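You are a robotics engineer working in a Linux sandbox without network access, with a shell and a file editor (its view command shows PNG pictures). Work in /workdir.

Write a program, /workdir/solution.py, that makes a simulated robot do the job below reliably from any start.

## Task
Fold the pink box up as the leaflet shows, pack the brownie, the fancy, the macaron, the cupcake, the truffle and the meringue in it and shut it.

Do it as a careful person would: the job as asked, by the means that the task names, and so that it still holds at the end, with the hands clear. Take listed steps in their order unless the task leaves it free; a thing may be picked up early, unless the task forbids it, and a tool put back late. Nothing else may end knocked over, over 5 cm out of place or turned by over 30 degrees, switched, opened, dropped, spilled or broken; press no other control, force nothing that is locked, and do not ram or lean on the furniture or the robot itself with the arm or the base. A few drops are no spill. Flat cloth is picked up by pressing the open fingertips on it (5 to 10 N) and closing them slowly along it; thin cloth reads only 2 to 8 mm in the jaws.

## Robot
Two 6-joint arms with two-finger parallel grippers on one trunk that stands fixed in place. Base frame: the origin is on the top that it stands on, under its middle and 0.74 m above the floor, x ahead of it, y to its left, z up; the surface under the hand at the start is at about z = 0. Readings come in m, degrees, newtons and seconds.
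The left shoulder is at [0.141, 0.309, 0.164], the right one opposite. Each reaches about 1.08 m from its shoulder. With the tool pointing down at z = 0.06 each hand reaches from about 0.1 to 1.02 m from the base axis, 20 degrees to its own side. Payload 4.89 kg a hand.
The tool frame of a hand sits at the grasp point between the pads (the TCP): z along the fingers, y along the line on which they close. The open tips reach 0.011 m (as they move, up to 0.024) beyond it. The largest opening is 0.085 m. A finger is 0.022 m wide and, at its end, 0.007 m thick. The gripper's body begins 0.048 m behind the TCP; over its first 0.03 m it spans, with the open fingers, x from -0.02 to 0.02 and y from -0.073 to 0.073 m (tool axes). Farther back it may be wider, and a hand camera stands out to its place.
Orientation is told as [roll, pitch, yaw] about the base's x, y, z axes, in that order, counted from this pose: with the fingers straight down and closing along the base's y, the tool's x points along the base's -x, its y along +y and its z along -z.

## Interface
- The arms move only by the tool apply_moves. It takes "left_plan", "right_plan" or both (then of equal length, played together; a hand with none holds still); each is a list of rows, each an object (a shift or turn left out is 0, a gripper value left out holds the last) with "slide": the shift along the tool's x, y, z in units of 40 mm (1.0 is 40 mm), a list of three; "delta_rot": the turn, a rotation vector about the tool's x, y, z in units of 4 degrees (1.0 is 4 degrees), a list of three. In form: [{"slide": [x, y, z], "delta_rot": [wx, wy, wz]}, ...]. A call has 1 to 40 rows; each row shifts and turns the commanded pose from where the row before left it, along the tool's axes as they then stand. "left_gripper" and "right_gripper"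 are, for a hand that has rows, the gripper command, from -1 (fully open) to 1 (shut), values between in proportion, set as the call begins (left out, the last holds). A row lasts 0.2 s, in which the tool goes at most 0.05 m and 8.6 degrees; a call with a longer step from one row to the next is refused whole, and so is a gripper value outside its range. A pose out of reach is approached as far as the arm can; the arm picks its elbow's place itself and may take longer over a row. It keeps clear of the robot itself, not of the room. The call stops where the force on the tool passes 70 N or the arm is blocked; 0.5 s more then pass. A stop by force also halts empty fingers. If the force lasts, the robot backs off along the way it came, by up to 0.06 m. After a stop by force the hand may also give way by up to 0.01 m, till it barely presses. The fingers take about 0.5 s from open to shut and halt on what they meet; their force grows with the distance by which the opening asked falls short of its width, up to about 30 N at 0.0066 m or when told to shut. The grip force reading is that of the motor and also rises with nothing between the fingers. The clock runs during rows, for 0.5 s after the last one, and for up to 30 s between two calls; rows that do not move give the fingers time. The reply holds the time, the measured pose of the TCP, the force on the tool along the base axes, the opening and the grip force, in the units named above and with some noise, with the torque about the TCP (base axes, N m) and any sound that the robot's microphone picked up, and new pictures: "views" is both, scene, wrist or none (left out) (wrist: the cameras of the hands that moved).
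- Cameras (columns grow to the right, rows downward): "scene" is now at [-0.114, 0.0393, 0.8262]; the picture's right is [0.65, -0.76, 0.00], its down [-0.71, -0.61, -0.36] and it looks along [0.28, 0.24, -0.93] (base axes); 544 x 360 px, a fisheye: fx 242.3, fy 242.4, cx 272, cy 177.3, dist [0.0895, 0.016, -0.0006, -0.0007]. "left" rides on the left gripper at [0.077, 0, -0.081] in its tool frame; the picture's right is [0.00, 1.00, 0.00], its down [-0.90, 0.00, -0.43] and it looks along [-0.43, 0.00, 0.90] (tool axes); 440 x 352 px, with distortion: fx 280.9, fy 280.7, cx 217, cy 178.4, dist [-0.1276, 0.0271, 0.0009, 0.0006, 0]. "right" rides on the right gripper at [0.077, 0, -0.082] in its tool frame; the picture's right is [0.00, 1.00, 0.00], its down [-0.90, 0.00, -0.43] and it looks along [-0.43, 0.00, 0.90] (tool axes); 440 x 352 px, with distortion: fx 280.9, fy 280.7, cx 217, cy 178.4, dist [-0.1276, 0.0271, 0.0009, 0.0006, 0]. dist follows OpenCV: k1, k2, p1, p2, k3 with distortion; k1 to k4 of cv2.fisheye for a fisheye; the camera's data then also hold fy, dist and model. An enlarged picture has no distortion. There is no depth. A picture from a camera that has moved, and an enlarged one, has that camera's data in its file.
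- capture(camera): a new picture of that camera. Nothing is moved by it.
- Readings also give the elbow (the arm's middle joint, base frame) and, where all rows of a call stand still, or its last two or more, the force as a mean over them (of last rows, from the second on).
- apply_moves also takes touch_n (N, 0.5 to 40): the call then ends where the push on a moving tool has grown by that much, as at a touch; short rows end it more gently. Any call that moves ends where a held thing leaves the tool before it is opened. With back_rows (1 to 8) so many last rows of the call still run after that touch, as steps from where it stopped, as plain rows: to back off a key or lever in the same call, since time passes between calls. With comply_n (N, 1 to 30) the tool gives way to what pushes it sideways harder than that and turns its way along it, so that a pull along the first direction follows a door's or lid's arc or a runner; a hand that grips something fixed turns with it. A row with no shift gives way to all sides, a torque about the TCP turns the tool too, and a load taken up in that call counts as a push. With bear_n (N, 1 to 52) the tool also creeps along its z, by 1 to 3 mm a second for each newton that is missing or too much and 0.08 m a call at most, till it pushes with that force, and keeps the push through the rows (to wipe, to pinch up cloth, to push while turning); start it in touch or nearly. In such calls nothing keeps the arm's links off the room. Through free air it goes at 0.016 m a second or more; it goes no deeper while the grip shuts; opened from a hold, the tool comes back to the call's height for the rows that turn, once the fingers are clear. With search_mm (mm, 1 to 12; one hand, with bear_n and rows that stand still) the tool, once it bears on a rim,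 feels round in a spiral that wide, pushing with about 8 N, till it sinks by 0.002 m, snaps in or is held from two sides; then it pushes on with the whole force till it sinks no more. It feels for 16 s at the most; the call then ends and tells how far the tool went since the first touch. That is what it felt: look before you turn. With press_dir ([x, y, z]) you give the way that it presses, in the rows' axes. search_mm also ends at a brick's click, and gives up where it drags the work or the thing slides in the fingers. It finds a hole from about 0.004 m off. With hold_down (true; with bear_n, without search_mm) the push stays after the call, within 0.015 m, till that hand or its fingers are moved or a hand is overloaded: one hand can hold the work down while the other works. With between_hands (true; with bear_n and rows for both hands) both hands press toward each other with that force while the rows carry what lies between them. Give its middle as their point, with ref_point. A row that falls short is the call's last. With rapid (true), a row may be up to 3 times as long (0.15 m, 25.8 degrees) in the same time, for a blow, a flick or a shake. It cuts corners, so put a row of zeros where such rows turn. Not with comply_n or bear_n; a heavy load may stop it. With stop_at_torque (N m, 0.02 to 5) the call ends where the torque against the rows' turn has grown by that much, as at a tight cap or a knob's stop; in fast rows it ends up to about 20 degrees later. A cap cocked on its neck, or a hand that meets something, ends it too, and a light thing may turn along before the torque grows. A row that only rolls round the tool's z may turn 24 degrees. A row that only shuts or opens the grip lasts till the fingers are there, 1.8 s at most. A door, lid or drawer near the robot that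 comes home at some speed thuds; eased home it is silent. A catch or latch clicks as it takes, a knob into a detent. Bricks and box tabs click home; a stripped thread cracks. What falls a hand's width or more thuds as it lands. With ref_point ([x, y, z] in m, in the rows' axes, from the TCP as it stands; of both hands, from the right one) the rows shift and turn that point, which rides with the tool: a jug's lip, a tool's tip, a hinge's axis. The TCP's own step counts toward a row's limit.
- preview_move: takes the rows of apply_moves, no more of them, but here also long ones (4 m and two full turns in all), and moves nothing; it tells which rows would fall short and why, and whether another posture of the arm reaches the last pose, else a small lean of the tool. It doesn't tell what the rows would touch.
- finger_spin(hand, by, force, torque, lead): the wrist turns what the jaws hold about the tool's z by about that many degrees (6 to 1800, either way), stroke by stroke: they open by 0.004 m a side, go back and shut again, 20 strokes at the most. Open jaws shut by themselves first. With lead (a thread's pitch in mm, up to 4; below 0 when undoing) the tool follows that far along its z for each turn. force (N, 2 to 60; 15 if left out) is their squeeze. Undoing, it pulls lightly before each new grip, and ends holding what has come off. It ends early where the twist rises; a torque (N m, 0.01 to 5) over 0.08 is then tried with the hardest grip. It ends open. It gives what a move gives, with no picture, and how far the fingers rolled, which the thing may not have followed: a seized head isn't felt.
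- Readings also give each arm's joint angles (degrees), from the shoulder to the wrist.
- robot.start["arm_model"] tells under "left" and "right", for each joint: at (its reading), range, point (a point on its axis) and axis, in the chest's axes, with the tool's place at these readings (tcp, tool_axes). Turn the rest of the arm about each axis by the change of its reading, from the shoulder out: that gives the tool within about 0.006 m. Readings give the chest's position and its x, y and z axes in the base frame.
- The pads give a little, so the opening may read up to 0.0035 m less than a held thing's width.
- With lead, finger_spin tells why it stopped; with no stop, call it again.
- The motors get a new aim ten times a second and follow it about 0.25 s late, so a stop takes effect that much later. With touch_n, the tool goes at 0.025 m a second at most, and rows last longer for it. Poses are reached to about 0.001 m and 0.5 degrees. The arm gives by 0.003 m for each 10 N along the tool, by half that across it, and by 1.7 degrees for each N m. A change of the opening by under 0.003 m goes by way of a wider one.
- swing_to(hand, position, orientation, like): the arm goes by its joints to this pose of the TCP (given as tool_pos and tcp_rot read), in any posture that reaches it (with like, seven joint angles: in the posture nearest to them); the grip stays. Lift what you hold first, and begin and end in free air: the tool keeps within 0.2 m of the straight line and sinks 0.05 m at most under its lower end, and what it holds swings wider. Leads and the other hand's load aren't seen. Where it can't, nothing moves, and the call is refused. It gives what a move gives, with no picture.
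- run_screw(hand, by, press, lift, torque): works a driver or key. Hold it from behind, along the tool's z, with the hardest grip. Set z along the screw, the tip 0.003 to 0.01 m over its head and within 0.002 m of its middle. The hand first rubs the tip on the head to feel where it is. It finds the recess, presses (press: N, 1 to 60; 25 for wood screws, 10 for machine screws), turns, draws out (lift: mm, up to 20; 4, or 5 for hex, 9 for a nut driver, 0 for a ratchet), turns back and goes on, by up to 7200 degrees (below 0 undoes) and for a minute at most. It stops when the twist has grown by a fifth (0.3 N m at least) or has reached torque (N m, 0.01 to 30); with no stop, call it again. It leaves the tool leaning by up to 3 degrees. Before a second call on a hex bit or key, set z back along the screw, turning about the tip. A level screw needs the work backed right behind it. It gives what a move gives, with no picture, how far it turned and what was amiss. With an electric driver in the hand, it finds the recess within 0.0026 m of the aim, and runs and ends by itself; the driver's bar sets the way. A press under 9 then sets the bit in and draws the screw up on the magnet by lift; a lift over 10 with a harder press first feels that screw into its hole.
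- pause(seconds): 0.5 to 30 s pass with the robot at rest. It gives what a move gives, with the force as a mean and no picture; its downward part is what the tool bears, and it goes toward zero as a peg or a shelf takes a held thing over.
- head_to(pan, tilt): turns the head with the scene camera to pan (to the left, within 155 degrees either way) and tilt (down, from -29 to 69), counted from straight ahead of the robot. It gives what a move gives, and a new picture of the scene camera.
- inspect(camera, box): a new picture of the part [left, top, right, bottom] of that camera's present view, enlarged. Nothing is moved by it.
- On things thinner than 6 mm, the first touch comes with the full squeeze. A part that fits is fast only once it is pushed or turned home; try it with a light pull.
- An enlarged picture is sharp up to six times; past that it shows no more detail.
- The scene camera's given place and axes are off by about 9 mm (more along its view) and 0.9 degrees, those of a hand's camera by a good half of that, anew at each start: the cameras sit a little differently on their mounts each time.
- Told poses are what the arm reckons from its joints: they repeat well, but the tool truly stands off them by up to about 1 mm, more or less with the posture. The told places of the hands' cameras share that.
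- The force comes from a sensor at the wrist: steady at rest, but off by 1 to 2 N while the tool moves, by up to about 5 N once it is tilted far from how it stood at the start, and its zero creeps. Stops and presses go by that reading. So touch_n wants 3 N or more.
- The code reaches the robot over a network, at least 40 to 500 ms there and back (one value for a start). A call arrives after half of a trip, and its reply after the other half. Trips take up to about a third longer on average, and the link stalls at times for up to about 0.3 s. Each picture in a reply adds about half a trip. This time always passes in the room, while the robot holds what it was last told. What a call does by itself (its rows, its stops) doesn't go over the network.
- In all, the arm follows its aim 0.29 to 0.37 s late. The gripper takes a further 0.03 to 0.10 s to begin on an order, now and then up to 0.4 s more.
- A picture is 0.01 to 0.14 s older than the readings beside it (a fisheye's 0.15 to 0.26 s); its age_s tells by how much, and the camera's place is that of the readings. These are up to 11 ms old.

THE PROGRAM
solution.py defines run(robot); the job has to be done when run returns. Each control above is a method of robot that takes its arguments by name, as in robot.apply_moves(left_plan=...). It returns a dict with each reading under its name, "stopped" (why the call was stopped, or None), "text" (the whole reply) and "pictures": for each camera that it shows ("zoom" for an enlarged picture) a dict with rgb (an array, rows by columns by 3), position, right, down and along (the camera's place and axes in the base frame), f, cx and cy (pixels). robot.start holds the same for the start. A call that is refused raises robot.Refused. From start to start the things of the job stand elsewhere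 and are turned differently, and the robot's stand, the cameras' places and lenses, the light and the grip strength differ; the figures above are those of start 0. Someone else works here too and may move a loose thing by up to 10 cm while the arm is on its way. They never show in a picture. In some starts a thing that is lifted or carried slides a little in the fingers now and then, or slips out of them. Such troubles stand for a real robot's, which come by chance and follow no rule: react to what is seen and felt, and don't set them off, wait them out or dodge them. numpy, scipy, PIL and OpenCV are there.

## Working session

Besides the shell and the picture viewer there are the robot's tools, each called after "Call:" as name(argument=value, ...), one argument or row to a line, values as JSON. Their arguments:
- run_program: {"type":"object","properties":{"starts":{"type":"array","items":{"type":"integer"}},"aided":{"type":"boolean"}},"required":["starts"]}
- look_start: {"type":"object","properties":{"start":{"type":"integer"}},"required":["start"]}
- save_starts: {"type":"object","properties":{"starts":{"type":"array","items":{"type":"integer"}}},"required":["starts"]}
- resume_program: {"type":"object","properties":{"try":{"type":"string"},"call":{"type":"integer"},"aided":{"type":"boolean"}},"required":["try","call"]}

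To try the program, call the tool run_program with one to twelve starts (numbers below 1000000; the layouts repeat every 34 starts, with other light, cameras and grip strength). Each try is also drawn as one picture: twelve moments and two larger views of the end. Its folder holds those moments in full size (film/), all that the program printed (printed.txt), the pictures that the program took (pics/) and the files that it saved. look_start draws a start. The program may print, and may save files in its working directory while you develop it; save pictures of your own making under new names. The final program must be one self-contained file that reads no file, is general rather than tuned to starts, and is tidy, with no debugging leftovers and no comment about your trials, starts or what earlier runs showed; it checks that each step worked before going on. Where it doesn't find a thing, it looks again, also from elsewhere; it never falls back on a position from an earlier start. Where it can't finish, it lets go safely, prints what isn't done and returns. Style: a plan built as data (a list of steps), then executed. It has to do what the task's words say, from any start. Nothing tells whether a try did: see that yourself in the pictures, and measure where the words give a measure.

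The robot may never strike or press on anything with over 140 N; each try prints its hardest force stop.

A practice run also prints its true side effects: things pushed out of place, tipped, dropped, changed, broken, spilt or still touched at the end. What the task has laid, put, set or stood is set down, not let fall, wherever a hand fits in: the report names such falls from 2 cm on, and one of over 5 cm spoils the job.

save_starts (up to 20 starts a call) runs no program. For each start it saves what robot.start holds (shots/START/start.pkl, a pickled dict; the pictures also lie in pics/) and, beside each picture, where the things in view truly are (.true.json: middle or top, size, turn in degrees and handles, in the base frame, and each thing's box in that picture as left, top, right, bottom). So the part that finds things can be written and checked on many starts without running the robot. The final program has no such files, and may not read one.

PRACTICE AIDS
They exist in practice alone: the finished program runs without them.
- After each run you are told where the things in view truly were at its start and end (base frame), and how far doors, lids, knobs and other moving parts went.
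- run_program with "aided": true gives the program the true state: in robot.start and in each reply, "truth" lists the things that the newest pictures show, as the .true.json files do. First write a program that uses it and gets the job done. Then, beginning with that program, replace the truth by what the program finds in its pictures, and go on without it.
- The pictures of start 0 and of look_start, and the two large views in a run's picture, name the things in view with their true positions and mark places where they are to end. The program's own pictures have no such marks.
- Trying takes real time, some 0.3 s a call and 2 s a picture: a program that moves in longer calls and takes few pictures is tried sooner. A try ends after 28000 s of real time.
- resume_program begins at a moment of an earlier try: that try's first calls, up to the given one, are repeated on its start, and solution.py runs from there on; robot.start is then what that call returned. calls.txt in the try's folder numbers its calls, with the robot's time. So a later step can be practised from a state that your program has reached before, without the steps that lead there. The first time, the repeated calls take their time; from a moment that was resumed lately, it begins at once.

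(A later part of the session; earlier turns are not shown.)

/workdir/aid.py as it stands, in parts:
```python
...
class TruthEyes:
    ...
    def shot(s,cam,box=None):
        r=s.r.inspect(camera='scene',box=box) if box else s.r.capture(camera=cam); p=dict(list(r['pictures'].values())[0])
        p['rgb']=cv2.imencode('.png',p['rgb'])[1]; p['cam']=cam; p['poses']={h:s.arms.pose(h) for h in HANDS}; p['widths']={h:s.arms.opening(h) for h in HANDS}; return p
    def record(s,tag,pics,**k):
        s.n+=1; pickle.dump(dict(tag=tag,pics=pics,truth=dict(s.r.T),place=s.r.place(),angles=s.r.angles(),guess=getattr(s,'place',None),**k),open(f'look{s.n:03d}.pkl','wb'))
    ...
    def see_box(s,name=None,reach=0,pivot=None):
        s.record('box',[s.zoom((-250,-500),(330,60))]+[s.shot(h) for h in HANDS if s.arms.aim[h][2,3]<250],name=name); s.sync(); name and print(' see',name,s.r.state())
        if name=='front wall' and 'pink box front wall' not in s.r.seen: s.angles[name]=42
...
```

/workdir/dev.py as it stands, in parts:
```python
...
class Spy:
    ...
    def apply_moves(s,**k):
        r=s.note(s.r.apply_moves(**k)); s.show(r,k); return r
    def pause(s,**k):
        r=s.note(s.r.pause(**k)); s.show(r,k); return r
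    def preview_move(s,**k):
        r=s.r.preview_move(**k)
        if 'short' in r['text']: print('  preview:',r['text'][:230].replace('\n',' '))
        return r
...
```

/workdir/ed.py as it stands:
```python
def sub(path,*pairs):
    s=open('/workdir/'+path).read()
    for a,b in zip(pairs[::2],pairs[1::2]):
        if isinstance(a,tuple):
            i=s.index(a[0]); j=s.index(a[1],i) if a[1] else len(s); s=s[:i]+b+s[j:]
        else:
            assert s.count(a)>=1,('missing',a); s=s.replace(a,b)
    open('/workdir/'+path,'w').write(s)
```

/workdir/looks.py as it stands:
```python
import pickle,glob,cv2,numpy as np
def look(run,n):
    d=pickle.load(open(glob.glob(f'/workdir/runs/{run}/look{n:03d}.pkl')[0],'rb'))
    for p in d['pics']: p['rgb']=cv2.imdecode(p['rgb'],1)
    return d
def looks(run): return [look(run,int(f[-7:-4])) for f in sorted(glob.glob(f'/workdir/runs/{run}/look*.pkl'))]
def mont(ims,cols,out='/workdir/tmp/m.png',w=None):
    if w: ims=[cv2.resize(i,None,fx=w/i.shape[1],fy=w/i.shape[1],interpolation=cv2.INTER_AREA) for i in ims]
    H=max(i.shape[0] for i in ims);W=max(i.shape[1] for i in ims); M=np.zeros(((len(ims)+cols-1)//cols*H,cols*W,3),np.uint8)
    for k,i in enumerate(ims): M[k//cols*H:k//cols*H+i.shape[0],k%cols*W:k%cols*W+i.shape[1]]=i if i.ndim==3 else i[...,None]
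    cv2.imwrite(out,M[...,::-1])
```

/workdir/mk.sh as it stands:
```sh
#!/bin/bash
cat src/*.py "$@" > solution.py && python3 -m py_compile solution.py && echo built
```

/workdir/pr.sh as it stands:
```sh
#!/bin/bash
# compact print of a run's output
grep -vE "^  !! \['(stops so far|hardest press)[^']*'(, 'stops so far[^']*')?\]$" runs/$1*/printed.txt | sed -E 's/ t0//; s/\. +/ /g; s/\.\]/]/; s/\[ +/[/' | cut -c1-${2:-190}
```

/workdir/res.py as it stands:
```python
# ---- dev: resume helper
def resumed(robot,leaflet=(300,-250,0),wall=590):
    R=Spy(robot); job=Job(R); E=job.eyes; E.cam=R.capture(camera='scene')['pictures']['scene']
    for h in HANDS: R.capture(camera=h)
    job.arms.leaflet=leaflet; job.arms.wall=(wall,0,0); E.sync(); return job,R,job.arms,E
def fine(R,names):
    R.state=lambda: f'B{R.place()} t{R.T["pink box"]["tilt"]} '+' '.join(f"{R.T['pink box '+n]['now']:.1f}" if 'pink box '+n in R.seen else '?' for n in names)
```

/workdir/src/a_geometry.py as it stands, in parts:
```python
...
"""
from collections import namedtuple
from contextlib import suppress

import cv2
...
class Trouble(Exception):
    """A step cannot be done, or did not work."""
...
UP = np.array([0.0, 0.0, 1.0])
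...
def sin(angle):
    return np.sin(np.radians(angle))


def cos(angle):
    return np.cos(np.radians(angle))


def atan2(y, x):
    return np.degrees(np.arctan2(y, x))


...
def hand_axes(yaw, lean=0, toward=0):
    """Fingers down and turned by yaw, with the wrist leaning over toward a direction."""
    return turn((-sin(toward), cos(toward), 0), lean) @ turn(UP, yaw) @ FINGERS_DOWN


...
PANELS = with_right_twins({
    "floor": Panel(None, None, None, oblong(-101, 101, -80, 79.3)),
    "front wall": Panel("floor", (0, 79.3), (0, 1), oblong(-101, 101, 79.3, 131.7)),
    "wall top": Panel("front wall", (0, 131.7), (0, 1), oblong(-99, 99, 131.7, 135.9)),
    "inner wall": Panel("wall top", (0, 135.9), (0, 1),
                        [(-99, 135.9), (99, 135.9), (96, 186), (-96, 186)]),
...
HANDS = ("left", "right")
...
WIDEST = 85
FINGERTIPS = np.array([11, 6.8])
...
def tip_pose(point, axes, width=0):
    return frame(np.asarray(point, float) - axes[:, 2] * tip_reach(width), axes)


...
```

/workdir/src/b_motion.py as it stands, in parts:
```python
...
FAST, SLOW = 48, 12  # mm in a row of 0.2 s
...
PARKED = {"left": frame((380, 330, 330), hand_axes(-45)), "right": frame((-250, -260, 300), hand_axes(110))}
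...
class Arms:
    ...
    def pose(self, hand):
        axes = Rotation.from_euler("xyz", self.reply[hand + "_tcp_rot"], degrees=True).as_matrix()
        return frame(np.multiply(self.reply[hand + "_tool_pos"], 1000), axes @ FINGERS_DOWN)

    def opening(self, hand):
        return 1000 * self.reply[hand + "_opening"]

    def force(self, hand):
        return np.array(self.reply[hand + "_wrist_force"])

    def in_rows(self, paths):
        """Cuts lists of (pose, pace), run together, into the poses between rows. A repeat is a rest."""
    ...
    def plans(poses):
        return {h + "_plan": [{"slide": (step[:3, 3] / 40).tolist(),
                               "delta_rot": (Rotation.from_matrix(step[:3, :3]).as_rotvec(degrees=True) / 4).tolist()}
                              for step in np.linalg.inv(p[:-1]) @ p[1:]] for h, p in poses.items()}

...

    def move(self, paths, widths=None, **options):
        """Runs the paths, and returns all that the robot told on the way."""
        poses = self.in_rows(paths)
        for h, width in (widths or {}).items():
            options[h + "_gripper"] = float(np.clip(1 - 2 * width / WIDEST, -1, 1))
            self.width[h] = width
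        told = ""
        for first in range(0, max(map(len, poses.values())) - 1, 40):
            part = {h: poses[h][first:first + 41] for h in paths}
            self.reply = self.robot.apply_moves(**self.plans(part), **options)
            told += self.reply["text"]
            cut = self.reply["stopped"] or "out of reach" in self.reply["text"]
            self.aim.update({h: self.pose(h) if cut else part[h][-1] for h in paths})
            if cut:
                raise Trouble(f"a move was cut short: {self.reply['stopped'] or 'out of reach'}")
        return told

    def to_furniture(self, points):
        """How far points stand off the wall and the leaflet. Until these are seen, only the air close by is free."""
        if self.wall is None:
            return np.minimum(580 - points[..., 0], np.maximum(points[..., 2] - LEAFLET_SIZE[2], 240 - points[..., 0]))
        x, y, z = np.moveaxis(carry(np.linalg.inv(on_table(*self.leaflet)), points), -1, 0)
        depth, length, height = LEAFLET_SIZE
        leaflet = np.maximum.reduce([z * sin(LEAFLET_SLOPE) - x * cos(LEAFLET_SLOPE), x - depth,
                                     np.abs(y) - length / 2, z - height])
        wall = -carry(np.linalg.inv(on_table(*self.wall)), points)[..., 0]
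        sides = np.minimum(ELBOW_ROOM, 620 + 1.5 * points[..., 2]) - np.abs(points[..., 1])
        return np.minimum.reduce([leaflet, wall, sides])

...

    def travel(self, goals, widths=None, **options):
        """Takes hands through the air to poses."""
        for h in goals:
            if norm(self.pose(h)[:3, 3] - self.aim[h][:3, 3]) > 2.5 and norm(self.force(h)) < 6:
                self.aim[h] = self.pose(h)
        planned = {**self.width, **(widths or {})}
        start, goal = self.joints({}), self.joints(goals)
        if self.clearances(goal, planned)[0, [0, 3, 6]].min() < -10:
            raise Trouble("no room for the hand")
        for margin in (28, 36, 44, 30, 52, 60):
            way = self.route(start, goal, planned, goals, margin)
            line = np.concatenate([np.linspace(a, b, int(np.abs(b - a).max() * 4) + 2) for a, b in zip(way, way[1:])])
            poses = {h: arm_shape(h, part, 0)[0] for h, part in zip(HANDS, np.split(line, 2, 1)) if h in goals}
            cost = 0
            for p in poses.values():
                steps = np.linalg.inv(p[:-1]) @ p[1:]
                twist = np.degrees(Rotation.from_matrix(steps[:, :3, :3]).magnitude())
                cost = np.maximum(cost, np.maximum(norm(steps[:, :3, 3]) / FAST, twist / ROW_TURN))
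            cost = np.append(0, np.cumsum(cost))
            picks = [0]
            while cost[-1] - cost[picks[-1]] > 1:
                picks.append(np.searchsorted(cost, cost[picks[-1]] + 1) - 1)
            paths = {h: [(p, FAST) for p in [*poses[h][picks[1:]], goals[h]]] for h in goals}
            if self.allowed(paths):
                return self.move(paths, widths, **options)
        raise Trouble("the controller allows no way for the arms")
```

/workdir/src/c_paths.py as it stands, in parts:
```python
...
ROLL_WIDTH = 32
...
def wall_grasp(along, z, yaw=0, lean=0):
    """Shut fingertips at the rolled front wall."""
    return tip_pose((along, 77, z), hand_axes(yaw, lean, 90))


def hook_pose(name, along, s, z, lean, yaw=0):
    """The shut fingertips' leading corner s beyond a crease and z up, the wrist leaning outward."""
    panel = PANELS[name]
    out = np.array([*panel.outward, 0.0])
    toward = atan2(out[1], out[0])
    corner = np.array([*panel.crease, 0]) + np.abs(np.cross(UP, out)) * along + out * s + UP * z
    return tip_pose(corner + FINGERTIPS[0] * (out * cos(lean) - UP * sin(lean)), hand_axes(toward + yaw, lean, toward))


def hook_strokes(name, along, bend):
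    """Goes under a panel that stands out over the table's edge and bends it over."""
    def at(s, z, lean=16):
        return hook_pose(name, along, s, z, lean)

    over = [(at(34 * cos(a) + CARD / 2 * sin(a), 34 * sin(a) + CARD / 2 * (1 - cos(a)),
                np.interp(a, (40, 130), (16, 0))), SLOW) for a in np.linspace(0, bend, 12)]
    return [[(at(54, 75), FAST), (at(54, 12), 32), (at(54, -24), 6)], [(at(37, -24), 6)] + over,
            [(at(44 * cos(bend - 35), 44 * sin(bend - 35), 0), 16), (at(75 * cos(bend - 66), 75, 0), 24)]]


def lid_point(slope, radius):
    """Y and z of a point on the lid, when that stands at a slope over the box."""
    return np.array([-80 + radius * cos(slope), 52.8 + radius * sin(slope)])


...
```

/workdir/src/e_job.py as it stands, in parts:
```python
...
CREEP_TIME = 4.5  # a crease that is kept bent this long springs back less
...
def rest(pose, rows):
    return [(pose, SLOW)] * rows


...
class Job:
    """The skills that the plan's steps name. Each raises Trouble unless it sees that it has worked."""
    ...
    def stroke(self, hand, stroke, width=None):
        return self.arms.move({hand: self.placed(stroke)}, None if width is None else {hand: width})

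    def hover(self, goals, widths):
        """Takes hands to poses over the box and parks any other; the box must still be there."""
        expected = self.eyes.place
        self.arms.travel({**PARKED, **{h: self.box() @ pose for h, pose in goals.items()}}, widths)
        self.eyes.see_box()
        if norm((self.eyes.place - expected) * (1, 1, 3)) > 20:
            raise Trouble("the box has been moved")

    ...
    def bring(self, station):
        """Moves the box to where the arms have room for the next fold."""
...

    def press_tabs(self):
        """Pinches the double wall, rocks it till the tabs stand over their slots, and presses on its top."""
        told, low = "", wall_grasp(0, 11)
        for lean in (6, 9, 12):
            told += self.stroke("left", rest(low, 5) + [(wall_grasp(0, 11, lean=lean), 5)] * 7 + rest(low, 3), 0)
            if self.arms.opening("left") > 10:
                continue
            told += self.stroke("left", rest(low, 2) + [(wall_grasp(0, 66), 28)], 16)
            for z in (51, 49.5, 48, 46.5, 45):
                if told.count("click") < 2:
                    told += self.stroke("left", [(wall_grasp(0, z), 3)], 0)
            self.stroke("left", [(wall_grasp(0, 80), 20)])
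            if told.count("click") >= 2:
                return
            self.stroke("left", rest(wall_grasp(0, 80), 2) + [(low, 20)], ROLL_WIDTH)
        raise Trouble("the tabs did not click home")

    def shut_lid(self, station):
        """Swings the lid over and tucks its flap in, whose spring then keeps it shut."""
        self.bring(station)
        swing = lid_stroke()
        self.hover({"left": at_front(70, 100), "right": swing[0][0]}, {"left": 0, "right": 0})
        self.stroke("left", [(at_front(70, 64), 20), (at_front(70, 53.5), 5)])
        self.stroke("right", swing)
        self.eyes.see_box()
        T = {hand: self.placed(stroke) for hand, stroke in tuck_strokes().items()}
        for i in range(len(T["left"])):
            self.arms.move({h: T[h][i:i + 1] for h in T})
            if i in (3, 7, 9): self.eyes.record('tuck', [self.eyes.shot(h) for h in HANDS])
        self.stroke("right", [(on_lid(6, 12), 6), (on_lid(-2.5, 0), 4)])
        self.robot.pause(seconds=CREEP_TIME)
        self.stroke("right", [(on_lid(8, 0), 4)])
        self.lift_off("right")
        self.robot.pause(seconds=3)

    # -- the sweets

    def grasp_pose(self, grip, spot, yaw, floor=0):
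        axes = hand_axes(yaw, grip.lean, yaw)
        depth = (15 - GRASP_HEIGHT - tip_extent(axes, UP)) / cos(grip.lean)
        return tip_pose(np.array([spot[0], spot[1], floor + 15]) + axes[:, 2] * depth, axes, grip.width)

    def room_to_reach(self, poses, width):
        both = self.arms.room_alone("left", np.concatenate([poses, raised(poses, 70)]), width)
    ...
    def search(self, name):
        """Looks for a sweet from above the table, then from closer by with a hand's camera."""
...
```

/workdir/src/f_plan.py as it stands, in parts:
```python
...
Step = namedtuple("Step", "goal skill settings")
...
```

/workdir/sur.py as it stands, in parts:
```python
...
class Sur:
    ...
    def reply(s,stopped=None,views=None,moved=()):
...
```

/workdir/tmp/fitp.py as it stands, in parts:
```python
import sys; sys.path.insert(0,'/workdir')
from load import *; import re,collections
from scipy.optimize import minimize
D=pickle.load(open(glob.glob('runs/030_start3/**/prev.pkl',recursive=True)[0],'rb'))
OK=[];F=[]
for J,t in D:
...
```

```bash
cd /workdir && python3 - <<'E'
from ed import sub
sub('src/c_paths.py',
("def hook_pose(","def hook_strokes"),'''def hook_pose(name, along, s, z, lean, yaw=0, width=0):
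    """The fingertips' leading corner s beyond a crease and z up, the wrist leaning outward."""
    panel = PANELS[name]
    out = np.array([*panel.outward, 0.0])
    toward = atan2(out[1], out[0])
    corner = np.array([*panel.crease, 0]) + np.abs(np.cross(UP, out)) * along + out * s + UP * z
    middle = corner + FINGERTIPS[0] * (out * cos(lean) - UP * sin(lean))
    return tip_pose(middle, hand_axes(toward + yaw, lean, toward), width)


''',
("def lid_point(",None),'''def at_back(s, z, width=0):
    return hook_pose("back wall", 0, s, z, 22, 0, width)


def at_front(y, z, lean=12):
    return hook_pose("front wall", -15, y - PANELS["front wall"].crease[1], z, lean, 180)


def over_hinge(slope):
    """The pose that holds the lid at a slope."""
    return at_back(-96 * cos(slope), 53.6 + 96 * sin(slope))


def lid_stroke():
    """Swings the lid up from below, and over till its wings are between the sides."""
    return ([(at_back(246, 75), FAST), (at_back(246, -25), 25), (at_back(193, -25), 12)]
            + [(at_back(r * cos(a), r * sin(a)), 28) for a, r in np.linspace((0, 190), (90, 150), 10)]
            + [(over_hinge(slope), 12) for slope in range(83, 37, -7)])


def tuck_strokes():
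    """Bends the flap back, lowers it behind the front wall and presses the lid home."""
    tuck = [(at_front(y, z), 6) for y, z in ((83, 99), (74, 90), (64, 82), (65, 70), (66, 58.5))]
    return [tuck, [(at_front(84, 62), 7), (at_front(84, 102), 25), (at_front(45, 102), 25),
                   (at_front(45, 80, 4), 12), (at_front(45, 51, 0), 5)]]


''')
sub('src/e_job.py',("    def shut_lid(self, station):","    # -- the sweets"),'''    def shut_lid(self, station):
        """Swings the lid over and tucks its flap in, whose spring then keeps it shut."""
        self.bring(station)
        swing, (tuck, press) = lid_stroke(), tuck_strokes()
        self.hover({"left": at_front(70, 100, 22), "right": swing[0][0]}, {"left": 0, "right": 0})
        self.stroke("left", [(at_front(70, 64, 22), 20), (at_front(70, 53.5, 22), 5)])
        self.stroke("right", swing)
        self.stroke("left", [(at_front(70, 64, 22), 6), (at_front(110, 110, 18), 20)])
        self.stroke("right", [(over_hinge(slope), 10) for slope in (34, 27, 21)])
        self.stroke("left", [(at_front(76, 108, 18), 12)])
        self.stroke("right", [(over_hinge(34), 5), (at_back(20, 85), 25)])
        self.stroke("right", rest(at_back(20, 85, 60), 2) + [(at_back(20, 42, 60), 22), (at_back(0, 42, 60), 5)], 60)
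        for p in tuck:
            self.stroke("left", [p])
        self.eyes.record('tuck', [self.eyes.shot(h) for h in HANDS])
        self.stroke("left", press[:2])
        self.stroke("left", press[2:])
        self.robot.pause(seconds=CREEP_TIME)
        self.stroke("left", [(at_front(45, 62, 0), 4), (at_front(45, 130, 0), 35)])
        self.stroke("right", [(at_back(20, 42, 60), 7), (at_back(20, 120, 60), 30)])

''')
E
grep -n "" runs/052_start12/calls.txt | awk '{print $1,$2,$4}' | sed -n '286,304p' | tr '\n' ';' | sed 's/[0-9]*://g'
cat > e9.py <<'E'
def run(robot):
    job,R,A,E=resumed(robot,(287,-267,0),591); E.fixed.add('inner wall')
    fine(R,('back wall','lid','lid flap','left lid wing'))
    job.shut_lid((106,-195,-90))
    A.travel(PARKED); E.see_box(); R.pause(seconds=15); R.pause(seconds=15)
E
./mk.sh dev.py aid.py res.py e9.py
```

```text
286 444.0 capture;287 444.3 capture;288 444.8 preview_move;289 448.1 apply_moves;290 448.3 inspect;291 448.6 capture;292 450.1 apply_moves;293 453.0 apply_moves;294 454.8 apply_moves;295 455.0 preview_move;296 458.3 apply_moves;297 458.5 inspect;298 458.8 capture;299 459.2 capture;300 461.1 apply_moves;301 469.9 apply_moves;302 470.2 inspect;303 470.5 capture;304 470.8 capture;built
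```

Call:
resume_program(
  try="052_start12",
  call=294,
  aided=true,
)

```text
start 12: the program ran to its end; ended at 538 s after 32 calls; force stops 0; side effects: none; picture: runs/053_start12/film.png
truly, at the start (base frame, m): pink box middle [0.053, -0.201, 0.001], turned 143.0 degrees; brownie middle [0.491, 0.07, 0.011], turned -133.0 degrees; pink box inside top [0.052, -0.202, 0.002], turned 143.0 degrees; fancy middle [0.054, 0.222, 0.012], turned -143.0 degrees; macaron middle [0.271, 0.167, 0.012], turned 96.0 degrees; cupcake middle [0.486, 0.461, 0.018], turned 132.0 degrees; truffle middle [0.375, 0.184, 0.013], turned 108.0 degrees; meringue middle [0.36, 0.376, 0.016], turned -93.0 degrees; leaflet middle [0.383, -0.267, 0.133], turned -96.0 degrees; pink box left front ear middle [0.218, -0.193, 0.001], turned to -0.0 degrees (shut 90.0, open 0.0); pink box inner wall middle [0.151, -0.072, 0.001], turned to -0.0 degrees (shut 90.0, open 0.0); pink box wall top middle [0.134, -0.094, 0.001], turned to -0.0 degrees (shut 90.0, open 0.0); pink box front wall middle [0.117, -0.117, 0.001], turned to -0.0 degrees (shut 90.0, open 0.0)
truly, at the end (base frame, m): brownie middle [0.491, 0.07, 0.011], turned -133.0 degrees; fancy middle [0.054, 0.222, 0.012], turned -143.0 degrees; macaron middle [0.271, 0.167, 0.012], turned 96.0 degrees; cupcake middle [0.486, 0.461, 0.018], turned 132.0 degrees; truffle middle [0.375, 0.184, 0.013], turned 108.0 degrees; meringue middle [0.36, 0.376, 0.016], turned -93.0 degrees; plug middle [0.2, 0.39, 0.014], turned -168.0 degrees; pink box left back ear middle [0.03, -0.267, 0.027], turned to 89.5 degrees (shut 90.0, open 0.0); pink box back wall middle [0.027, -0.194, 0.027], turned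 to 87.8 degrees (shut 90.0, open 0.0); pink box right back ear middle [0.03, -0.121, 0.026], turned to 89.5 degrees (shut 90.0, open 0.0); pink box lid middle [0.102, -0.194, 0.051], turned to 93.8 degrees (shut 90.0, open 0.0); pink box left lid wing middle [0.105, -0.291, 0.03], turned to 92.8 degrees (shut 90.0, open 0.0)
truly, parts that move: pink box left front ear turns from 90 (shut) to 0 (open) degrees: -0 at the start, -0 to -0 on the way, -0 at the end; pink box inner wall turns from 90 (shut) to 0 (open) degrees: -0 at the start, -0 to 93.1 on the way, 92.4 at the end; pink box wall top turns from 90 (shut) to 0 (open) degrees: -0 at the start, -0 to 87.4 on the way, 86.8 at the end; pink box front wall turns from 90 (shut) to 0 (open) degrees: -0 at the start, -0 to 90.5 on the way, 89.5 at the end; pink box right side turns from 90 (shut) to 0 (open) degrees: 90.7 at the start, 90.7 to 90.7 on the way, 90.7 at the end; pink box left side turns from 90 (shut) to 0 (open) degrees: 90 at the start, 90 to 90 on the way, 90 at the end; pink box right back ear turns from 90 (shut) to 0 (open) degrees: 91.5 at the start, 89.5 to 91.5 on the way, 89.5 at the end; pink box back wall turns from 90 (shut) to 0 (open) degrees: -0 at the start, -0.2 to 90.5 on the way, 87.8 at the end
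459 L12 o0.0 g23.8 F[0,0,0] R12 o0.0 g23.7 F[0,0,0] B[ 106. -195. -90.] t0 ? -0.0 50.1 92.9
462 L5 o0.0 g24.4 F[0,1,9] B[ 106. -195. -90.] t0 ? -0.0 50.1 92.9
470 R34 o0.0 g23.4 F[-1,0,0] B[ 107. -195. -90.] t0 90.5 47.9 49.8 92.9
472 L6 o0.0 g23.6 F[1,0,0] B[ 107. -195. -90.] t0 90.5 47.9 49.8 92.9
474 R6 o0.0 g24.1 F[0,1,1] B[ 109. -194. -90.] t0 90.5 68.0 49.7 92.9
475 L3 o0.0 g23.7 F[1,0,-1] B[ 109. -194. -90.] t0 90.5 68.0 49.7 92.9
478 R10 o0.0 g24.4 F[-1,0,0] B[ 109. -194. -90.] t0 90.5 66.1 49.7 92.9
480 R8 o59.9 g0.1 F[0,0,-1] B[ 109. -194. -90.] t0 90.5 66.1 49.7 92.9
482 L2 o0.0 g23.9 F[2,-1,0] B[ 109. -194. -90.] t0 90.5 68.5 49.8 92.9
483 L3 o0.0 g24.2 F[3,1,0] B[ 105. -194. -90.] t0 90.0 70.0 72.2 92.9
485 L3 o0.0 g23.4 F[4,1,1] B[ 105. -194. -90.] t0 89.1 72.2 103.7 92.9
486 L3 o0.0 g23.6 F[3,0,1] B[ 107. -194. -90.] t0 87.1 79.0 104.6 ?
487 L2 o0.0 g24.1 F[4,0,0] B[ 107. -194. -90.] t0 87.1 83.2 105.4 ?
490 L5 o0.0 g23.8 F[1,0,0] B[ 107. -194. -90.] t0 87.1 83.0 93.0 92.9
493 L10 o0.0 g24.1 F[1,0,0] B[ 108. -194. -90.] t0 87.8 93.8 86.1 ?
498 B[ 108. -194. -90.] t0 87.8 93.8 86.1 ?
500 L5 o0.0 g23.7 F[2,0,0] B[ 108. -194. -90.] t0 87.8 93.8 86.1 92.8
502 R6 o59.9 g0.1 F[0,0,-2] B[ 108. -194. -90.] t0 87.8 93.8 86.1 ?
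506 L17 o0.0 g23.7 F[1,0,0] R17 o59.9 g0.0 F[0,1,0] B[ 108. -194. -90.] t0 87.8 93.8 ? 92.8
522 B[ 108. -194. -90.] t0 87.8 93.8 ? 92.8
538 B[ 108. -194. -90.] t0 87.8 93.8 ? 92.8
```

```bash
cd /workdir
python3 - <<'E'
from looks import *
L=looks('053_start12'); ims=[p['rgb'] for d in L for p in d['pics']]; print([(d['tag'],len(d['pics'])) for d in L]); mont(ims,3,w=440)
E
```

```text
[('box', 3), ('tuck', 2), ('box', 1)]
```

View /workdir/tmp/m.png

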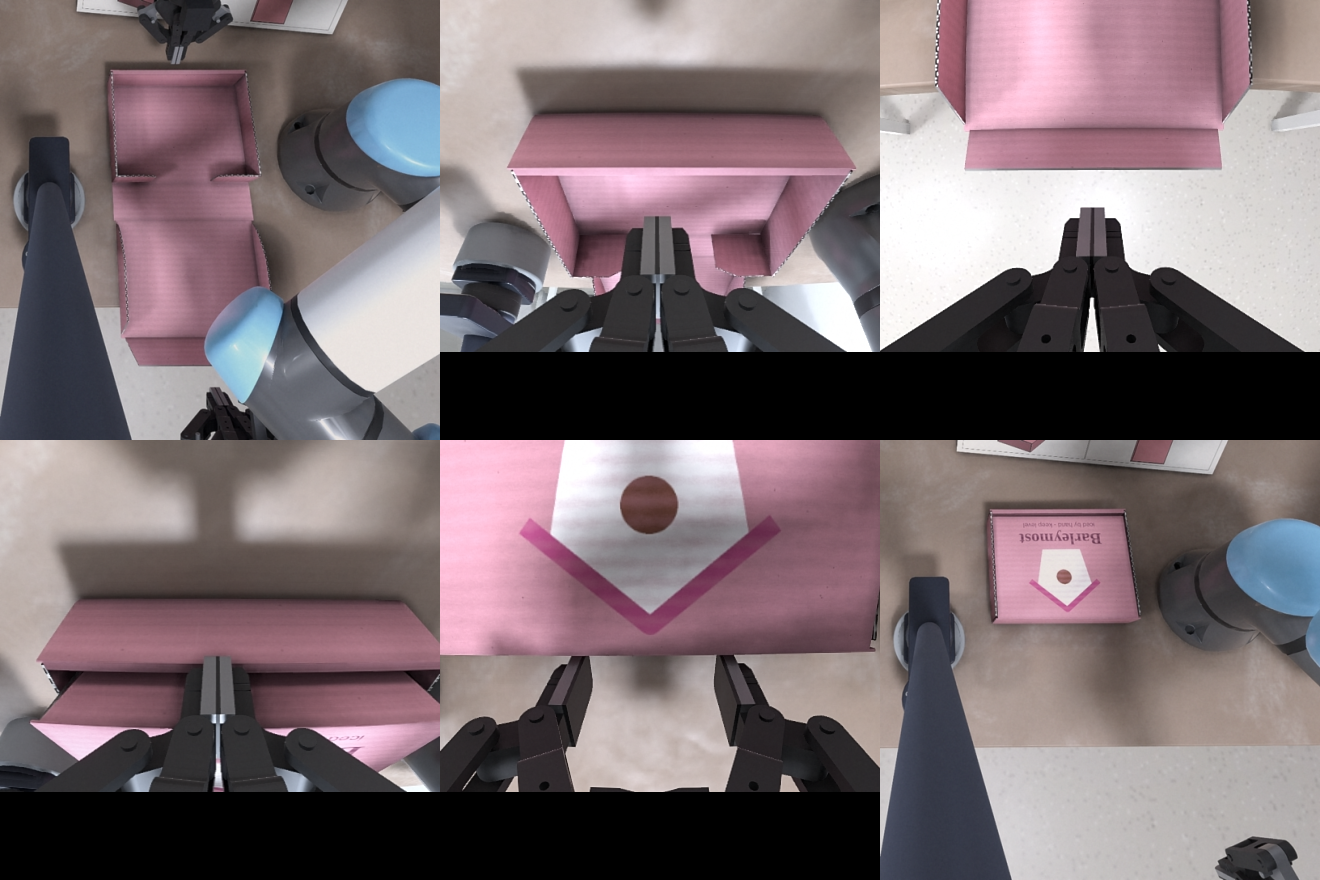

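```bash
cd /workdir && ./pr.sh 049_start17 140 | sed -n '/raise and/,$p' | sed -n '12,40p'; ./pr.sh 049_start3 250 | head; ./pr.sh 041_start3 170 | tail -22
```

```text
364 R1 o0.0 g33.9 F[0,0,-1] B[107 -181 -35]
368 R13 o0.0 g34.0 F[0,1,-1] B[107 -181 -35] wt=23
371 L10 o32.4 g0.9 F[0,0,3] B[107 -181 -35] iw=44 wt=102 lfe=92
376 L16 o6.5 g41.8 F[1,0,1] B[107 -181 -35] iw=107 wt=74 rfe=90 lfe=90
378 L4 o16.1 g0.1 F[1,0,0] B[107 -180 -35] iw=105 fw=90
380 L5 o0.0 g31.9 F[-1,3,10] B[108 -180 -35]
381 L1 o0.0 g31.9 F[-1,3,13] B[108 -180 -35]
383 L1 o0.0 g31.9 F[-1,5,16] B[108 -180 -35]
384 L1 o0.0 g31.7 F[-2,3,20] B[108 -180 -35]
385 L1 o0.0 g32.0 F[-2,3,23] B[108 -180 -35]
387 L2 o0.0 g32.3 F[1,0,0] B[108 -180 -35]
390 L6 o31.9 g0.1 F[0,0,1] B[108 -180 -35]
394 L17 o6.5 g42.1 F[1,0,1] B[107 -181 -35] iw=108 wt=72
397 L4 o15.6 g1.4 F[0,0,0] B[111 -175 -35] t9 iw=92 wt=75
399 L5 o6.5 g27.4 F[0,0,0] B[108 -181 -35] iw=106 wt=74
400 L1 o6.5 g27.6 F[0,0,0] B[108 -181 -35] t1
402 L1 o6.5 g27.0 F[1,0,1] B[108 -181 -35]
403 L1 o6.5 g27.7 F[1,0,1] B[108 -181 -35]
404 L1 o6.5 g27.4 F[0,0,1] B[108 -181 -35]
406 L2 o6.7 g28.4 F[0,2,-4] B[107 -180 -35] t2
409 L6 o31.7 g0.0 F[0,0,1] B[110 -173 -36] t2 iw=105
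414 L17 o6.5 g41.6 F[1,0,1] B[107 -181 -35] t1 iw=110 wt=71
416 L4 o16.3 g0.5 F[0,0,0] B[111 -175 -35] t7 iw=92 wt=74 rbe=92
418 L5 o6.5 g41.8 F[1,0,1] B[107 -181 -35] iw=107
420 L1 o6.5 g42.2 F[0,0,1] B[107 -181 -35]
421 L1 o6.5 g42.0 F[1,0,0] B[107 -181 -35]
422 L1 o6.5 g42.1 F[0,0,1] B[107 -181 -35]
423 L1 o6.5 g41.7 F[0,0,1] B[107 -181 -35]
425 L2 o6.5 g41.5 F[0,-1,-5] B[107 -180 -35] t2 iw=108 wt=73
# find the things 0
  preview: hes the last pose)
  preview: hes the last pose)
  preview: hes the last pose)
  preview: hes the last pose)
  preview: hes the last pose)
  preview: hes the last pose)
Could not find the things: the controller allows no way for the arms.
  preview: hes the last pose)
  preview: hes the last pose)
rce: [0.21, -0.13, -0.29]
right_moment: [0.02, 0.08, 0.02]
right_opening: 0.0
right_grasp_force: 16.8
right_joint angles: [82.4, -25.3, 0.0, 144.0, 95.4, 109.8, 111.8]
right_elbow: [0.0289, -0.5991, 0.548]
left joints allow a turn about the tool's z of: [210.0, -130.0]
chest position: [0.0, 0.0002, 0.1638]
chest axes: [[1.0, 0.0, 0.0], [0.0, 1.0, 0.0], [0.0, 0.0, 1.0]]
head pan, tilt: [32.1, 61.9] ['stopped', 'text', 'time_s', 'left_tool_pos', 'left_tcp_rot', 'left_wrist_force', 'left_mean force', 'left_moment', 'left_opening', 'left_gr
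208 L4 o16 F[-1,-1,-1] R o0 F[0,0,0] B[107 -204 -25] wt=81 iw=98 fw=90 rbe=79 rs=91 ls=90 lbe=77
209 L2 o0 F[0,-1,-1] R o0 F[0,0,0] B[107 -204 -25] wt=81 iw=98 fw=90 rbe=79 rs=91 ls=90 lbe=77
  !! ['heard: click, click']
211 L3 o0 F[-1,0,3] R o0 F[0,0,0] B[107 -204 -25] wt=88 iw=91 fw=90 rbe=79 rs=91 ls=90 lbe=77
212 L2 o0 F[-2,1,9] R o0 F[0,0,0] B[107 -204 -25] wt=88 iw=91 fw=90 rbe=79 rs=91 ls=90 lbe=77
213 L2 o0 F[-4,1,12] R o0 F[0,0,0] B[107 -204 -25] wt=88 iw=91 fw=90 rbe=79 rs=91 ls=90 lbe=77
214 L2 o0 F[-5,2,17] R o0 F[0,0,0] B[107 -204 -25] wt=88 iw=91 fw=90 rbe=79 rs=91 ls=90 lbe=77
215 L2 o0 F[-4,4,22] R o0 F[0,0,0] B[107 -204 -25] wt=91 iw=89 fw=90 rbe=79 rs=91 ls=90 lbe=77
216 L2 o0 F[-4,4,28] R o0 F[0,0,-1] B[107 -204 -25] wt=94 fw=90 iw=85 rbe=79 rs=91 ls=90 lbe=77
217 L2 o0 F[-4,6,36] R o0 F[0,0,0] B[107 -204 -25] wt=96 fw=90 iw=84 rbe=79 rs=91 ls=90 lbe=77
219 L5 o0 F[0,-1,-1] R o0 F[1,0,0] B[107 -204 -25] wt=96 fw=90 iw=84 rbe=79 rs=91 ls=90 lbe=77
221 L4 o0 F[0,-2,-1] R o0 F[0,0,0] B[107 -204 -25] rbe=79 wt=96 rs=91 fw=90 iw=84 lbe=77 ls=90
```

```bash
cd /workdir && cat > e8.py <<'E'
def run(robot):
    job,R,A,E=resumed(robot)
    R.capture(camera='left'); fine(R,('front wall','wall top','inner wall')); low=wall_grasp(0,11)
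    for w in (12,9,7.8,6.6,5.4,4.2,3,10):
        try: job.stroke("left", rest(low, 3),w)
        except Trouble: pass
    job.stroke("left", [(wall_grasp(0, 66), 20)])
    job.stroke("left", [(wall_grasp(0, 51), 3)], 0)
E
./mk.sh dev.py aid.py res.py e8.py
```

```text
built
```

Call:
resume_program(
  try="049_start17",
  call=197,
  aided=true,
)

```text
start 17: the program ran to its end; ended at 393 s after 14 calls; force stops 0; side effects: cake box roll is still touched; picture: runs/054_start17/film.png
truly, at the start (base frame, m): pink box middle [0.047, -0.198, 0.001], turned -170.0 degrees; brownie middle [0.112, 0.292, 0.011], turned -141.0 degrees; pink box inside top [0.047, -0.199, 0.002], turned -170.0 degrees; fancy middle [0.076, 0.146, 0.012], turned -1.0 degrees; macaron middle [0.23, 0.102, 0.012], turned -159.0 degrees; cupcake middle [0.393, 0.055, 0.018], turned 63.0 degrees; truffle middle [0.285, 0.284, 0.013], turned 160.0 degrees; meringue middle [0.515, 0.313, 0.016], turned -124.0 degrees; leaflet middle [0.41, -0.248, 0.133], turned -92.0 degrees; pink box left front ear middle [0.155, -0.072, 0.001], turned to -0.0 degrees (shut 90.0, open 0.0); pink box left side middle [0.173, -0.177, 0.001], turned to 0.0 degrees (shut 90.0, open 0.0)
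truly, at the end (base frame, m): pink box middle [0.109, -0.182, 0.001], turned 145.0 degrees; brownie middle [0.112, 0.292, 0.011], turned -141.0 degrees; pink box inside top [0.108, -0.183, 0.002], turned 145.0 degrees; fancy middle [0.076, 0.146, 0.012], turned -1.0 degrees; macaron middle [0.23, 0.102, 0.012], turned -159.0 degrees; truffle middle [0.285, 0.284, 0.013], turned 160.0 degrees; pink box wall top middle [0.153, -0.118, 0.053], turned to 88.6 degrees (shut 90.0, open 0.0); pink box inner wall middle [0.151, -0.121, 0.028], turned to 90.6 degrees (shut 90.0, open 0.0); pink box front wall middle [0.154, -0.117, 0.027], turned to 89.5 degrees (shut 90.0, open 0.0); pink box right side middle [0.026, -0.124, 0.027], turned to 91.0 degrees (shut 90.0, open 0.0); pink box left side middle [0.191, -0.24, 0.027], turned to 90.5 degrees (shut 90.0, open 0.0); pink box right back ear middle [0.005, -0.203, 0.026], turned to 92.2 degrees (shut 90.0, open 0.0); pink box left back ear middle [0.125, -0.286, 0.027], turned to 92.2 degrees (shut 90.0, open 0.0); pink box back wall middle [0.048, -0.269, 0.001], turned to -0.0 degrees (shut 90.0, open 0.0); leaflet middle [0.41, -0.248, 0.133], turned -92.0 degrees; pink box lid middle [-0.011, -0.352, 0.001], turned to 0.0 degrees (shut 90.0, open 0.0)
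truly, parts that move: pink box left front ear turns from 90 (shut) to 0 (open) degrees: -0 at the start, -0 to -0 on the way, -0 at the end; pink box left side turns from 90 (shut) to 0 (open) degrees: 0 at the start, 0 to 90.5 on the way, 90.5 at the end; pink box inner wall turns from 90 (shut) to 0 (open) degrees: 43.6 at the start, 43.6 to 95.8 on the way, 90.6 at the end; pink box front wall turns from 90 (shut) to 0 (open) degrees: 90.5 at the start, 89.1 to 90.5 on the way, 89.5 at the end; pink box wall top turns from 90 (shut) to 0 (open) degrees: 102.3 at the start, 83.9 to 102.3 on the way, 88.6 at the end; pink box right side turns from 90 (shut) to 0 (open) degrees: 91 at the start, 91 to 91 on the way, 91 at the end; pink box right back ear turns from 90 (shut) to 0 (open) degrees: 92.4 at the start, 92.2 to 92.4 on the way, 92.2 at the end; pink box left back ear turns from 90 (shut) to 0 (open) degrees: 92.4 at the start, 92.2 to 92.4 on the way, 92.2 at the end
376 L4 o14.9 g11.9 F[1,1,4] B[ 111. -179. -35.] t0 89.1 85.9 82.7
  !! ['stopped in row 3 (left hand): the held thing left the tool; the commanded pose is now the measured one']
378 L3 o8.4 g0.1 F[1,0,0] B[ 109. -182. -35.] t0 89.5 83.9 95.3
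380 L3 o8.4 g0.0 F[1,0,0] B[ 109. -182. -35.] t0 89.5 84.1 95.1
381 L3 o8.4 g0.1 F[1,0,0] B[ 109. -182. -35.] t0 89.5 84.1 95.1
383 L3 o6.5 g5.9 F[1,0,0] B[ 108. -182. -35.] t0 89.6 84.8 95.7
385 L3 o6.5 g6.1 F[1,0,0] B[ 108. -182. -35.] t0 89.6 84.8 95.7
387 L3 o6.5 g13.4 F[0,0,0] B[ 108. -182. -35.] t0 89.6 84.7 95.8
388 L3 o9.1 g0.1 F[1,0,0] B[ 109. -182. -35.] t0 89.5 85.1 94.1
390 L3 o9.1 g0.1 F[1,0,0] B[ 109. -182. -35.] t0 89.5 85.1 94.1
  !! ['heard: click, click']
392 L5 o0.0 g31.6 F[-1,1,6] B[ 109. -182. -35.] t0 89.5 88.6 90.6
```

```bash
cd /workdir && python3 - <<'E'
from ed import sub
sub('src/a_geometry.py',"from collections import namedtuple\nfrom contextlib import suppress\n","import re\nfrom collections import namedtuple\nfrom contextlib import suppress\n")
sub('src/b_motion.py',("    def move(self","    def to_furniture"),'''    def move(self, paths, widths=None, patience=4):
        """Runs the paths, and returns all that the robot told on the way.

        The robot also stops where a light grip loses its force. The move then goes on: the
        cameras tell afterward whether the thing is still held.
        """
        poses = self.in_rows(paths)
        self.width.update(widths or {})
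        grips = {h + "_gripper": float(np.clip(1 - 2 * w / WIDEST, -1, 1)) for h, w in (widths or {}).items()}
        told = ""
        for first in range(0, max(map(len, poses.values())) - 1, 40):
            part = {h: poses[h][first:first + 41] for h in paths}
            self.reply = self.robot.apply_moves(**self.plans(part), **grips)
            told += self.reply["text"]
            cut = self.reply["stopped"] or "out of reach" * ("out of reach" in self.reply["text"])
            self.aim.update({h: self.pose(h) if cut else part[h][-1] for h in paths})
            slack = re.search(r"(?:row (\\d+).*)?left the tool", cut)
            if slack and patience:
                remaining = {h: [(p, FAST) for p in poses[h][first + int(slack[1] or 1):]] for h in paths}
                return told + self.move(remaining, widths, patience - 1)
            if cut:
                raise Trouble(f"a move was cut short: {cut}")
        return told

''',"def travel(self, goals, widths=None, **options):","def travel(self, goals, widths=None):","self.move(paths, widths, **options)","self.move(paths, widths)")
sub('src/e_job.py',("    def press_tabs(self):","    def shut_lid"),'''    def seat_tabs(self):
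        """Shuts the jaws on the double wall by steps, so that the tabs drop into their slots on the way."""
        low = wall_grasp(0, 11)
        for width, lean in ((12, 0), (9, 0), (6, 0), (3, 0), (0, 0), (0, 6), (0, 10)):
            self.stroke("left", [(wall_grasp(0, 11, lean=lean), 5)] * 2 + rest(low, 2), width)
            if self.arms.opening("left") < 9.3:
                self.stroke("left", rest(low, 4), max(width + 3.2, 10))
                return self.arms.reply["left_grasp_force"] < 0.45
        return False

    def press_tabs(self):
        """Seats the tabs, then presses on the wall's top till both have clicked."""
        told, above = "", wall_grasp(0, 75)
        for _ in range(4):
            if self.seat_tabs():
                self.stroke("left", [(wall_grasp(0, 66), 20)])
                for z in (51, 49.5, 48):
                    if told.count("click") < 2:
                        told += self.stroke("left", [(wall_grasp(0, z), 3)], 0)
                self.stroke("left", [(above, 20)])
                if told.count("click") >= 2:
                    return
                self.stroke("left", rest(above, 2) + [(wall_grasp(0, 11), 16)], ROLL_WIDTH)
        raise Trouble("the tabs did not click home")

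''')
E
cat > e7.py <<'E'
ATTEMPTS=1
def build_plan(): return [Step("find the things", Job.survey, {})]
E
sed -i "s/print('  preview:',r\['text'\]\[:230\]/print('  preview:',r['text'][:330]/" dev.py; ./mk.sh dev.py aid.py e7.py
```

```text
built
```

Call:
run_program(
  starts=[1,3],
  aided=true,
)

```text
start 1: the program ran to its end; ended at 14 s after 10 calls; force stops 0; side effects: none; picture: runs/055_start1/film.png
truly, at the start (base frame, m): pink box middle [0.087, -0.188, 0.001], turned 142.0 degrees; brownie middle [0.273, 0.003, 0.011], turned 0.0 degrees; pink box inside top [0.087, -0.189, 0.002], turned 142.0 degrees; fancy middle [0.224, 0.186, 0.012], turned -25.0 degrees; macaron middle [0.438, 0.157, 0.012], turned -136.0 degrees; cupcake middle [0.524, 0.252, 0.018], turned -9.0 degrees; truffle middle [0.555, 0.369, 0.013], turned -21.0 degrees; meringue middle [0.217, 0.278, 0.016], turned 19.0 degrees; leaflet middle [0.429, -0.22, 0.133], turned -85.0 degrees; plug middle [0.25, 0.39, 0.014], turned -168.0 degrees; pink box left front ear middle [0.253, -0.183, 0.001], turned to -0.0 degrees (shut 90.0, open 0.0); pink box inner wall middle [0.188, -0.061, 0.001], turned to -0.0 degrees (shut 90.0, open 0.0)
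truly, at the end (base frame, m): pink box middle [0.087, -0.188, 0.001], turned 142.0 degrees; brownie middle [0.273, 0.003, 0.011], turned 0.0 degrees; pink box inside top [0.087, -0.189, 0.002], turned 142.0 degrees; fancy middle [0.224, 0.186, 0.012], turned -25.0 degrees; macaron middle [0.438, 0.157, 0.012], turned -136.0 degrees; cupcake middle [0.524, 0.252, 0.018], turned -9.0 degrees; truffle middle [0.555, 0.369, 0.013], turned -21.0 degrees; meringue middle [0.217, 0.278, 0.016], turned 19.0 degrees; pink box right lid wing middle [-0.136, -0.281, 0.001], turned to 0.0 degrees (shut 90.0, open 0.0); pink box right back ear middle [-0.077, -0.192, 0.001], turned to 0.0 degrees (shut 90.0, open 0.0); pink box lid flap middle [-0.102, -0.428, 0.001], turned to 0.0 degrees (shut 90.0, open 0.0); pink box lid middle [-0.041, -0.351, 0.001], turned to -0.0 degrees (shut 90.0, open 0.0); pink box back wall middle [0.022, -0.271, 0.001], turned to -0.0 degrees (shut 90.0, open 0.0); pink box right side middle [-0.012, -0.109, 0.001], turned to 0.0 degrees (shut 90.0, open 0.0)
truly, parts that move: pink box left front ear turns from 90 (shut) to 0 (open) degrees: -0 at the start, -0 to -0 on the way, -0 at the end; pink box inner wall turns from 90 (shut) to 0 (open) degrees: -0 at the start, -0 to -0 on the way, -0 at the end; pink box right lid wing turns from 90 (shut) to 0 (open) degrees: 0 at the start, 0 to 0 on the way, 0 at the end; pink box right back ear turns from 90 (shut) to 0 (open) degrees: 0 at the start, 0 to 0 on the way, 0 at the end; pink box lid flap turns from 90 (shut) to 0 (open) degrees: 0 at the start, 0 to 0 on the way, 0 at the end; pink box lid turns from 90 (shut) to 0 (open) degrees: -0 at the start, -0 to -0 on the way, -0 at the end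; pink box back wall turns from 90 (shut) to 0 (open) degrees: -0 at the start, -0 to -0 on the way, -0 at the end; pink box right side turns from 90 (shut) to 0 (open) degrees: 0 at the start, 0 to 0 on the way, 0 at the end
# find the things 0
  preview: right hand would fall short: row 13, 14, 15, 16, 17, 18, 19, 20, 21 (row 13: the arm would meet the robot's body; short by 0.015 m and 2.0 degrees; another posture of the arm reaches the last pose)
  preview: right hand would fall short: row 13, 14, 15, 16, 17, 18, 19, 20, 21 (row 13: the arm would meet the robot's body; short by 0.016 m and 2.0 degrees; another posture of the arm reaches the last pose)
The box is folded, packed and shut.

start 3: the program ran to its end; ended at 5 s after 7 calls; force stops 0; side effects: none; picture: runs/055_start3/film.png
truly, at the start (base frame, m): pink box middle [0.152, -0.25, 0.001], turned 178.0 degrees; brownie middle [0.348, 0.095, 0.011], turned -62.0 degrees; pink box inside top [0.152, -0.251, 0.002], turned 178.0 degrees; fancy middle [0.019, 0.157, 0.012], turned -146.0 degrees; macaron middle [0.381, 0.004, 0.012], turned 34.0 degrees; cupcake middle [0.42, 0.401, 0.018], turned -161.0 degrees; meringue middle [0.462, 0.159, 0.016], turned -152.0 degrees; leaflet middle [0.443, -0.281, 0.133], turned -104.0 degrees; plug middle [0.25, 0.34, 0.014], turned -168.0 degrees; pink box left front ear middle [0.283, -0.149, 0.001], turned to -0.0 degrees (shut 90.0, open 0.0); pink box left side middle [0.279, -0.255, 0.001], turned to 0.0 degrees (shut 90.0, open 0.0)
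truly, at the end (base frame, m): pink box middle [0.152, -0.25, 0.001], turned 178.0 degrees; brownie middle [0.348, 0.095, 0.011], turned -62.0 degrees; pink box inside top [0.152, -0.251, 0.002], turned 178.0 degrees; fancy middle [0.019, 0.157, 0.012], turned -146.0 degrees; macaron middle [0.381, 0.004, 0.012], turned 34.0 degrees; cupcake middle [0.42, 0.401, 0.018], turned -161.0 degrees; meringue middle [0.462, 0.159, 0.016], turned -152.0 degrees; leaflet middle [0.443, -0.281, 0.133], turned -104.0 degrees; plug middle [0.25, 0.34, 0.014], turned -168.0 degrees
truly, parts that move: pink box left front ear turns from 90 (shut) to 0 (open) degrees: -0 at the start, -0 to -0 on the way, -0 at the end; pink box left side turns from 90 (shut) to 0 (open) degrees: 0 at the start, 0 to 0 on the way, 0 at the end
# find the things 0
  preview: right hand would fall short: row 13, 14, 15, 16, 17, 18, 19, 20, 21 (row 13: the arm would meet the robot's body; short by 0.018 m and 2.0 degrees; another posture of the arm reaches the last pose)
  preview: right hand would fall short: row 14, 15, 16, 17, 18, 19, 20, 21, 22 (row 14: the arm would meet the robot's body; short by 0.045 m and 5.0 degrees; another posture of the arm reaches the last pose)
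  preview: right hand would fall short: row 15, 16, 17, 18, 19, 20, 21, 22, 23, 24 (row 15: the arm would meet the robot's body; short by 0.034 m and 3.0 degrees; another posture of the arm reaches the last pose)
  preview: right hand would fall short: row 15, 16, 17, 18, 19, 20, 21, 22, 23 (row 15: the arm would meet the robot's body; short by 0.037 m and 4.0 degrees; another posture of the arm reaches the last pose)
  preview: right hand would fall short: row 14, 15, 16, 17, 18, 19, 20, 21, 22, 23 (row 14: the arm would meet the robot's body; short by 0.04 m and 3.0 degrees; another posture of the arm reaches the last pose)
  preview: right hand would fall short: row 13, 14, 15, 16, 17, 18, 19, 20, 21, 22 (row 13: the arm would meet the robot's body; short by 0.018 m and 2.0 degrees; another posture of the arm reaches the last pose)
Could not find the things: the controller allows no way for the arms.
Not done: find the things
```

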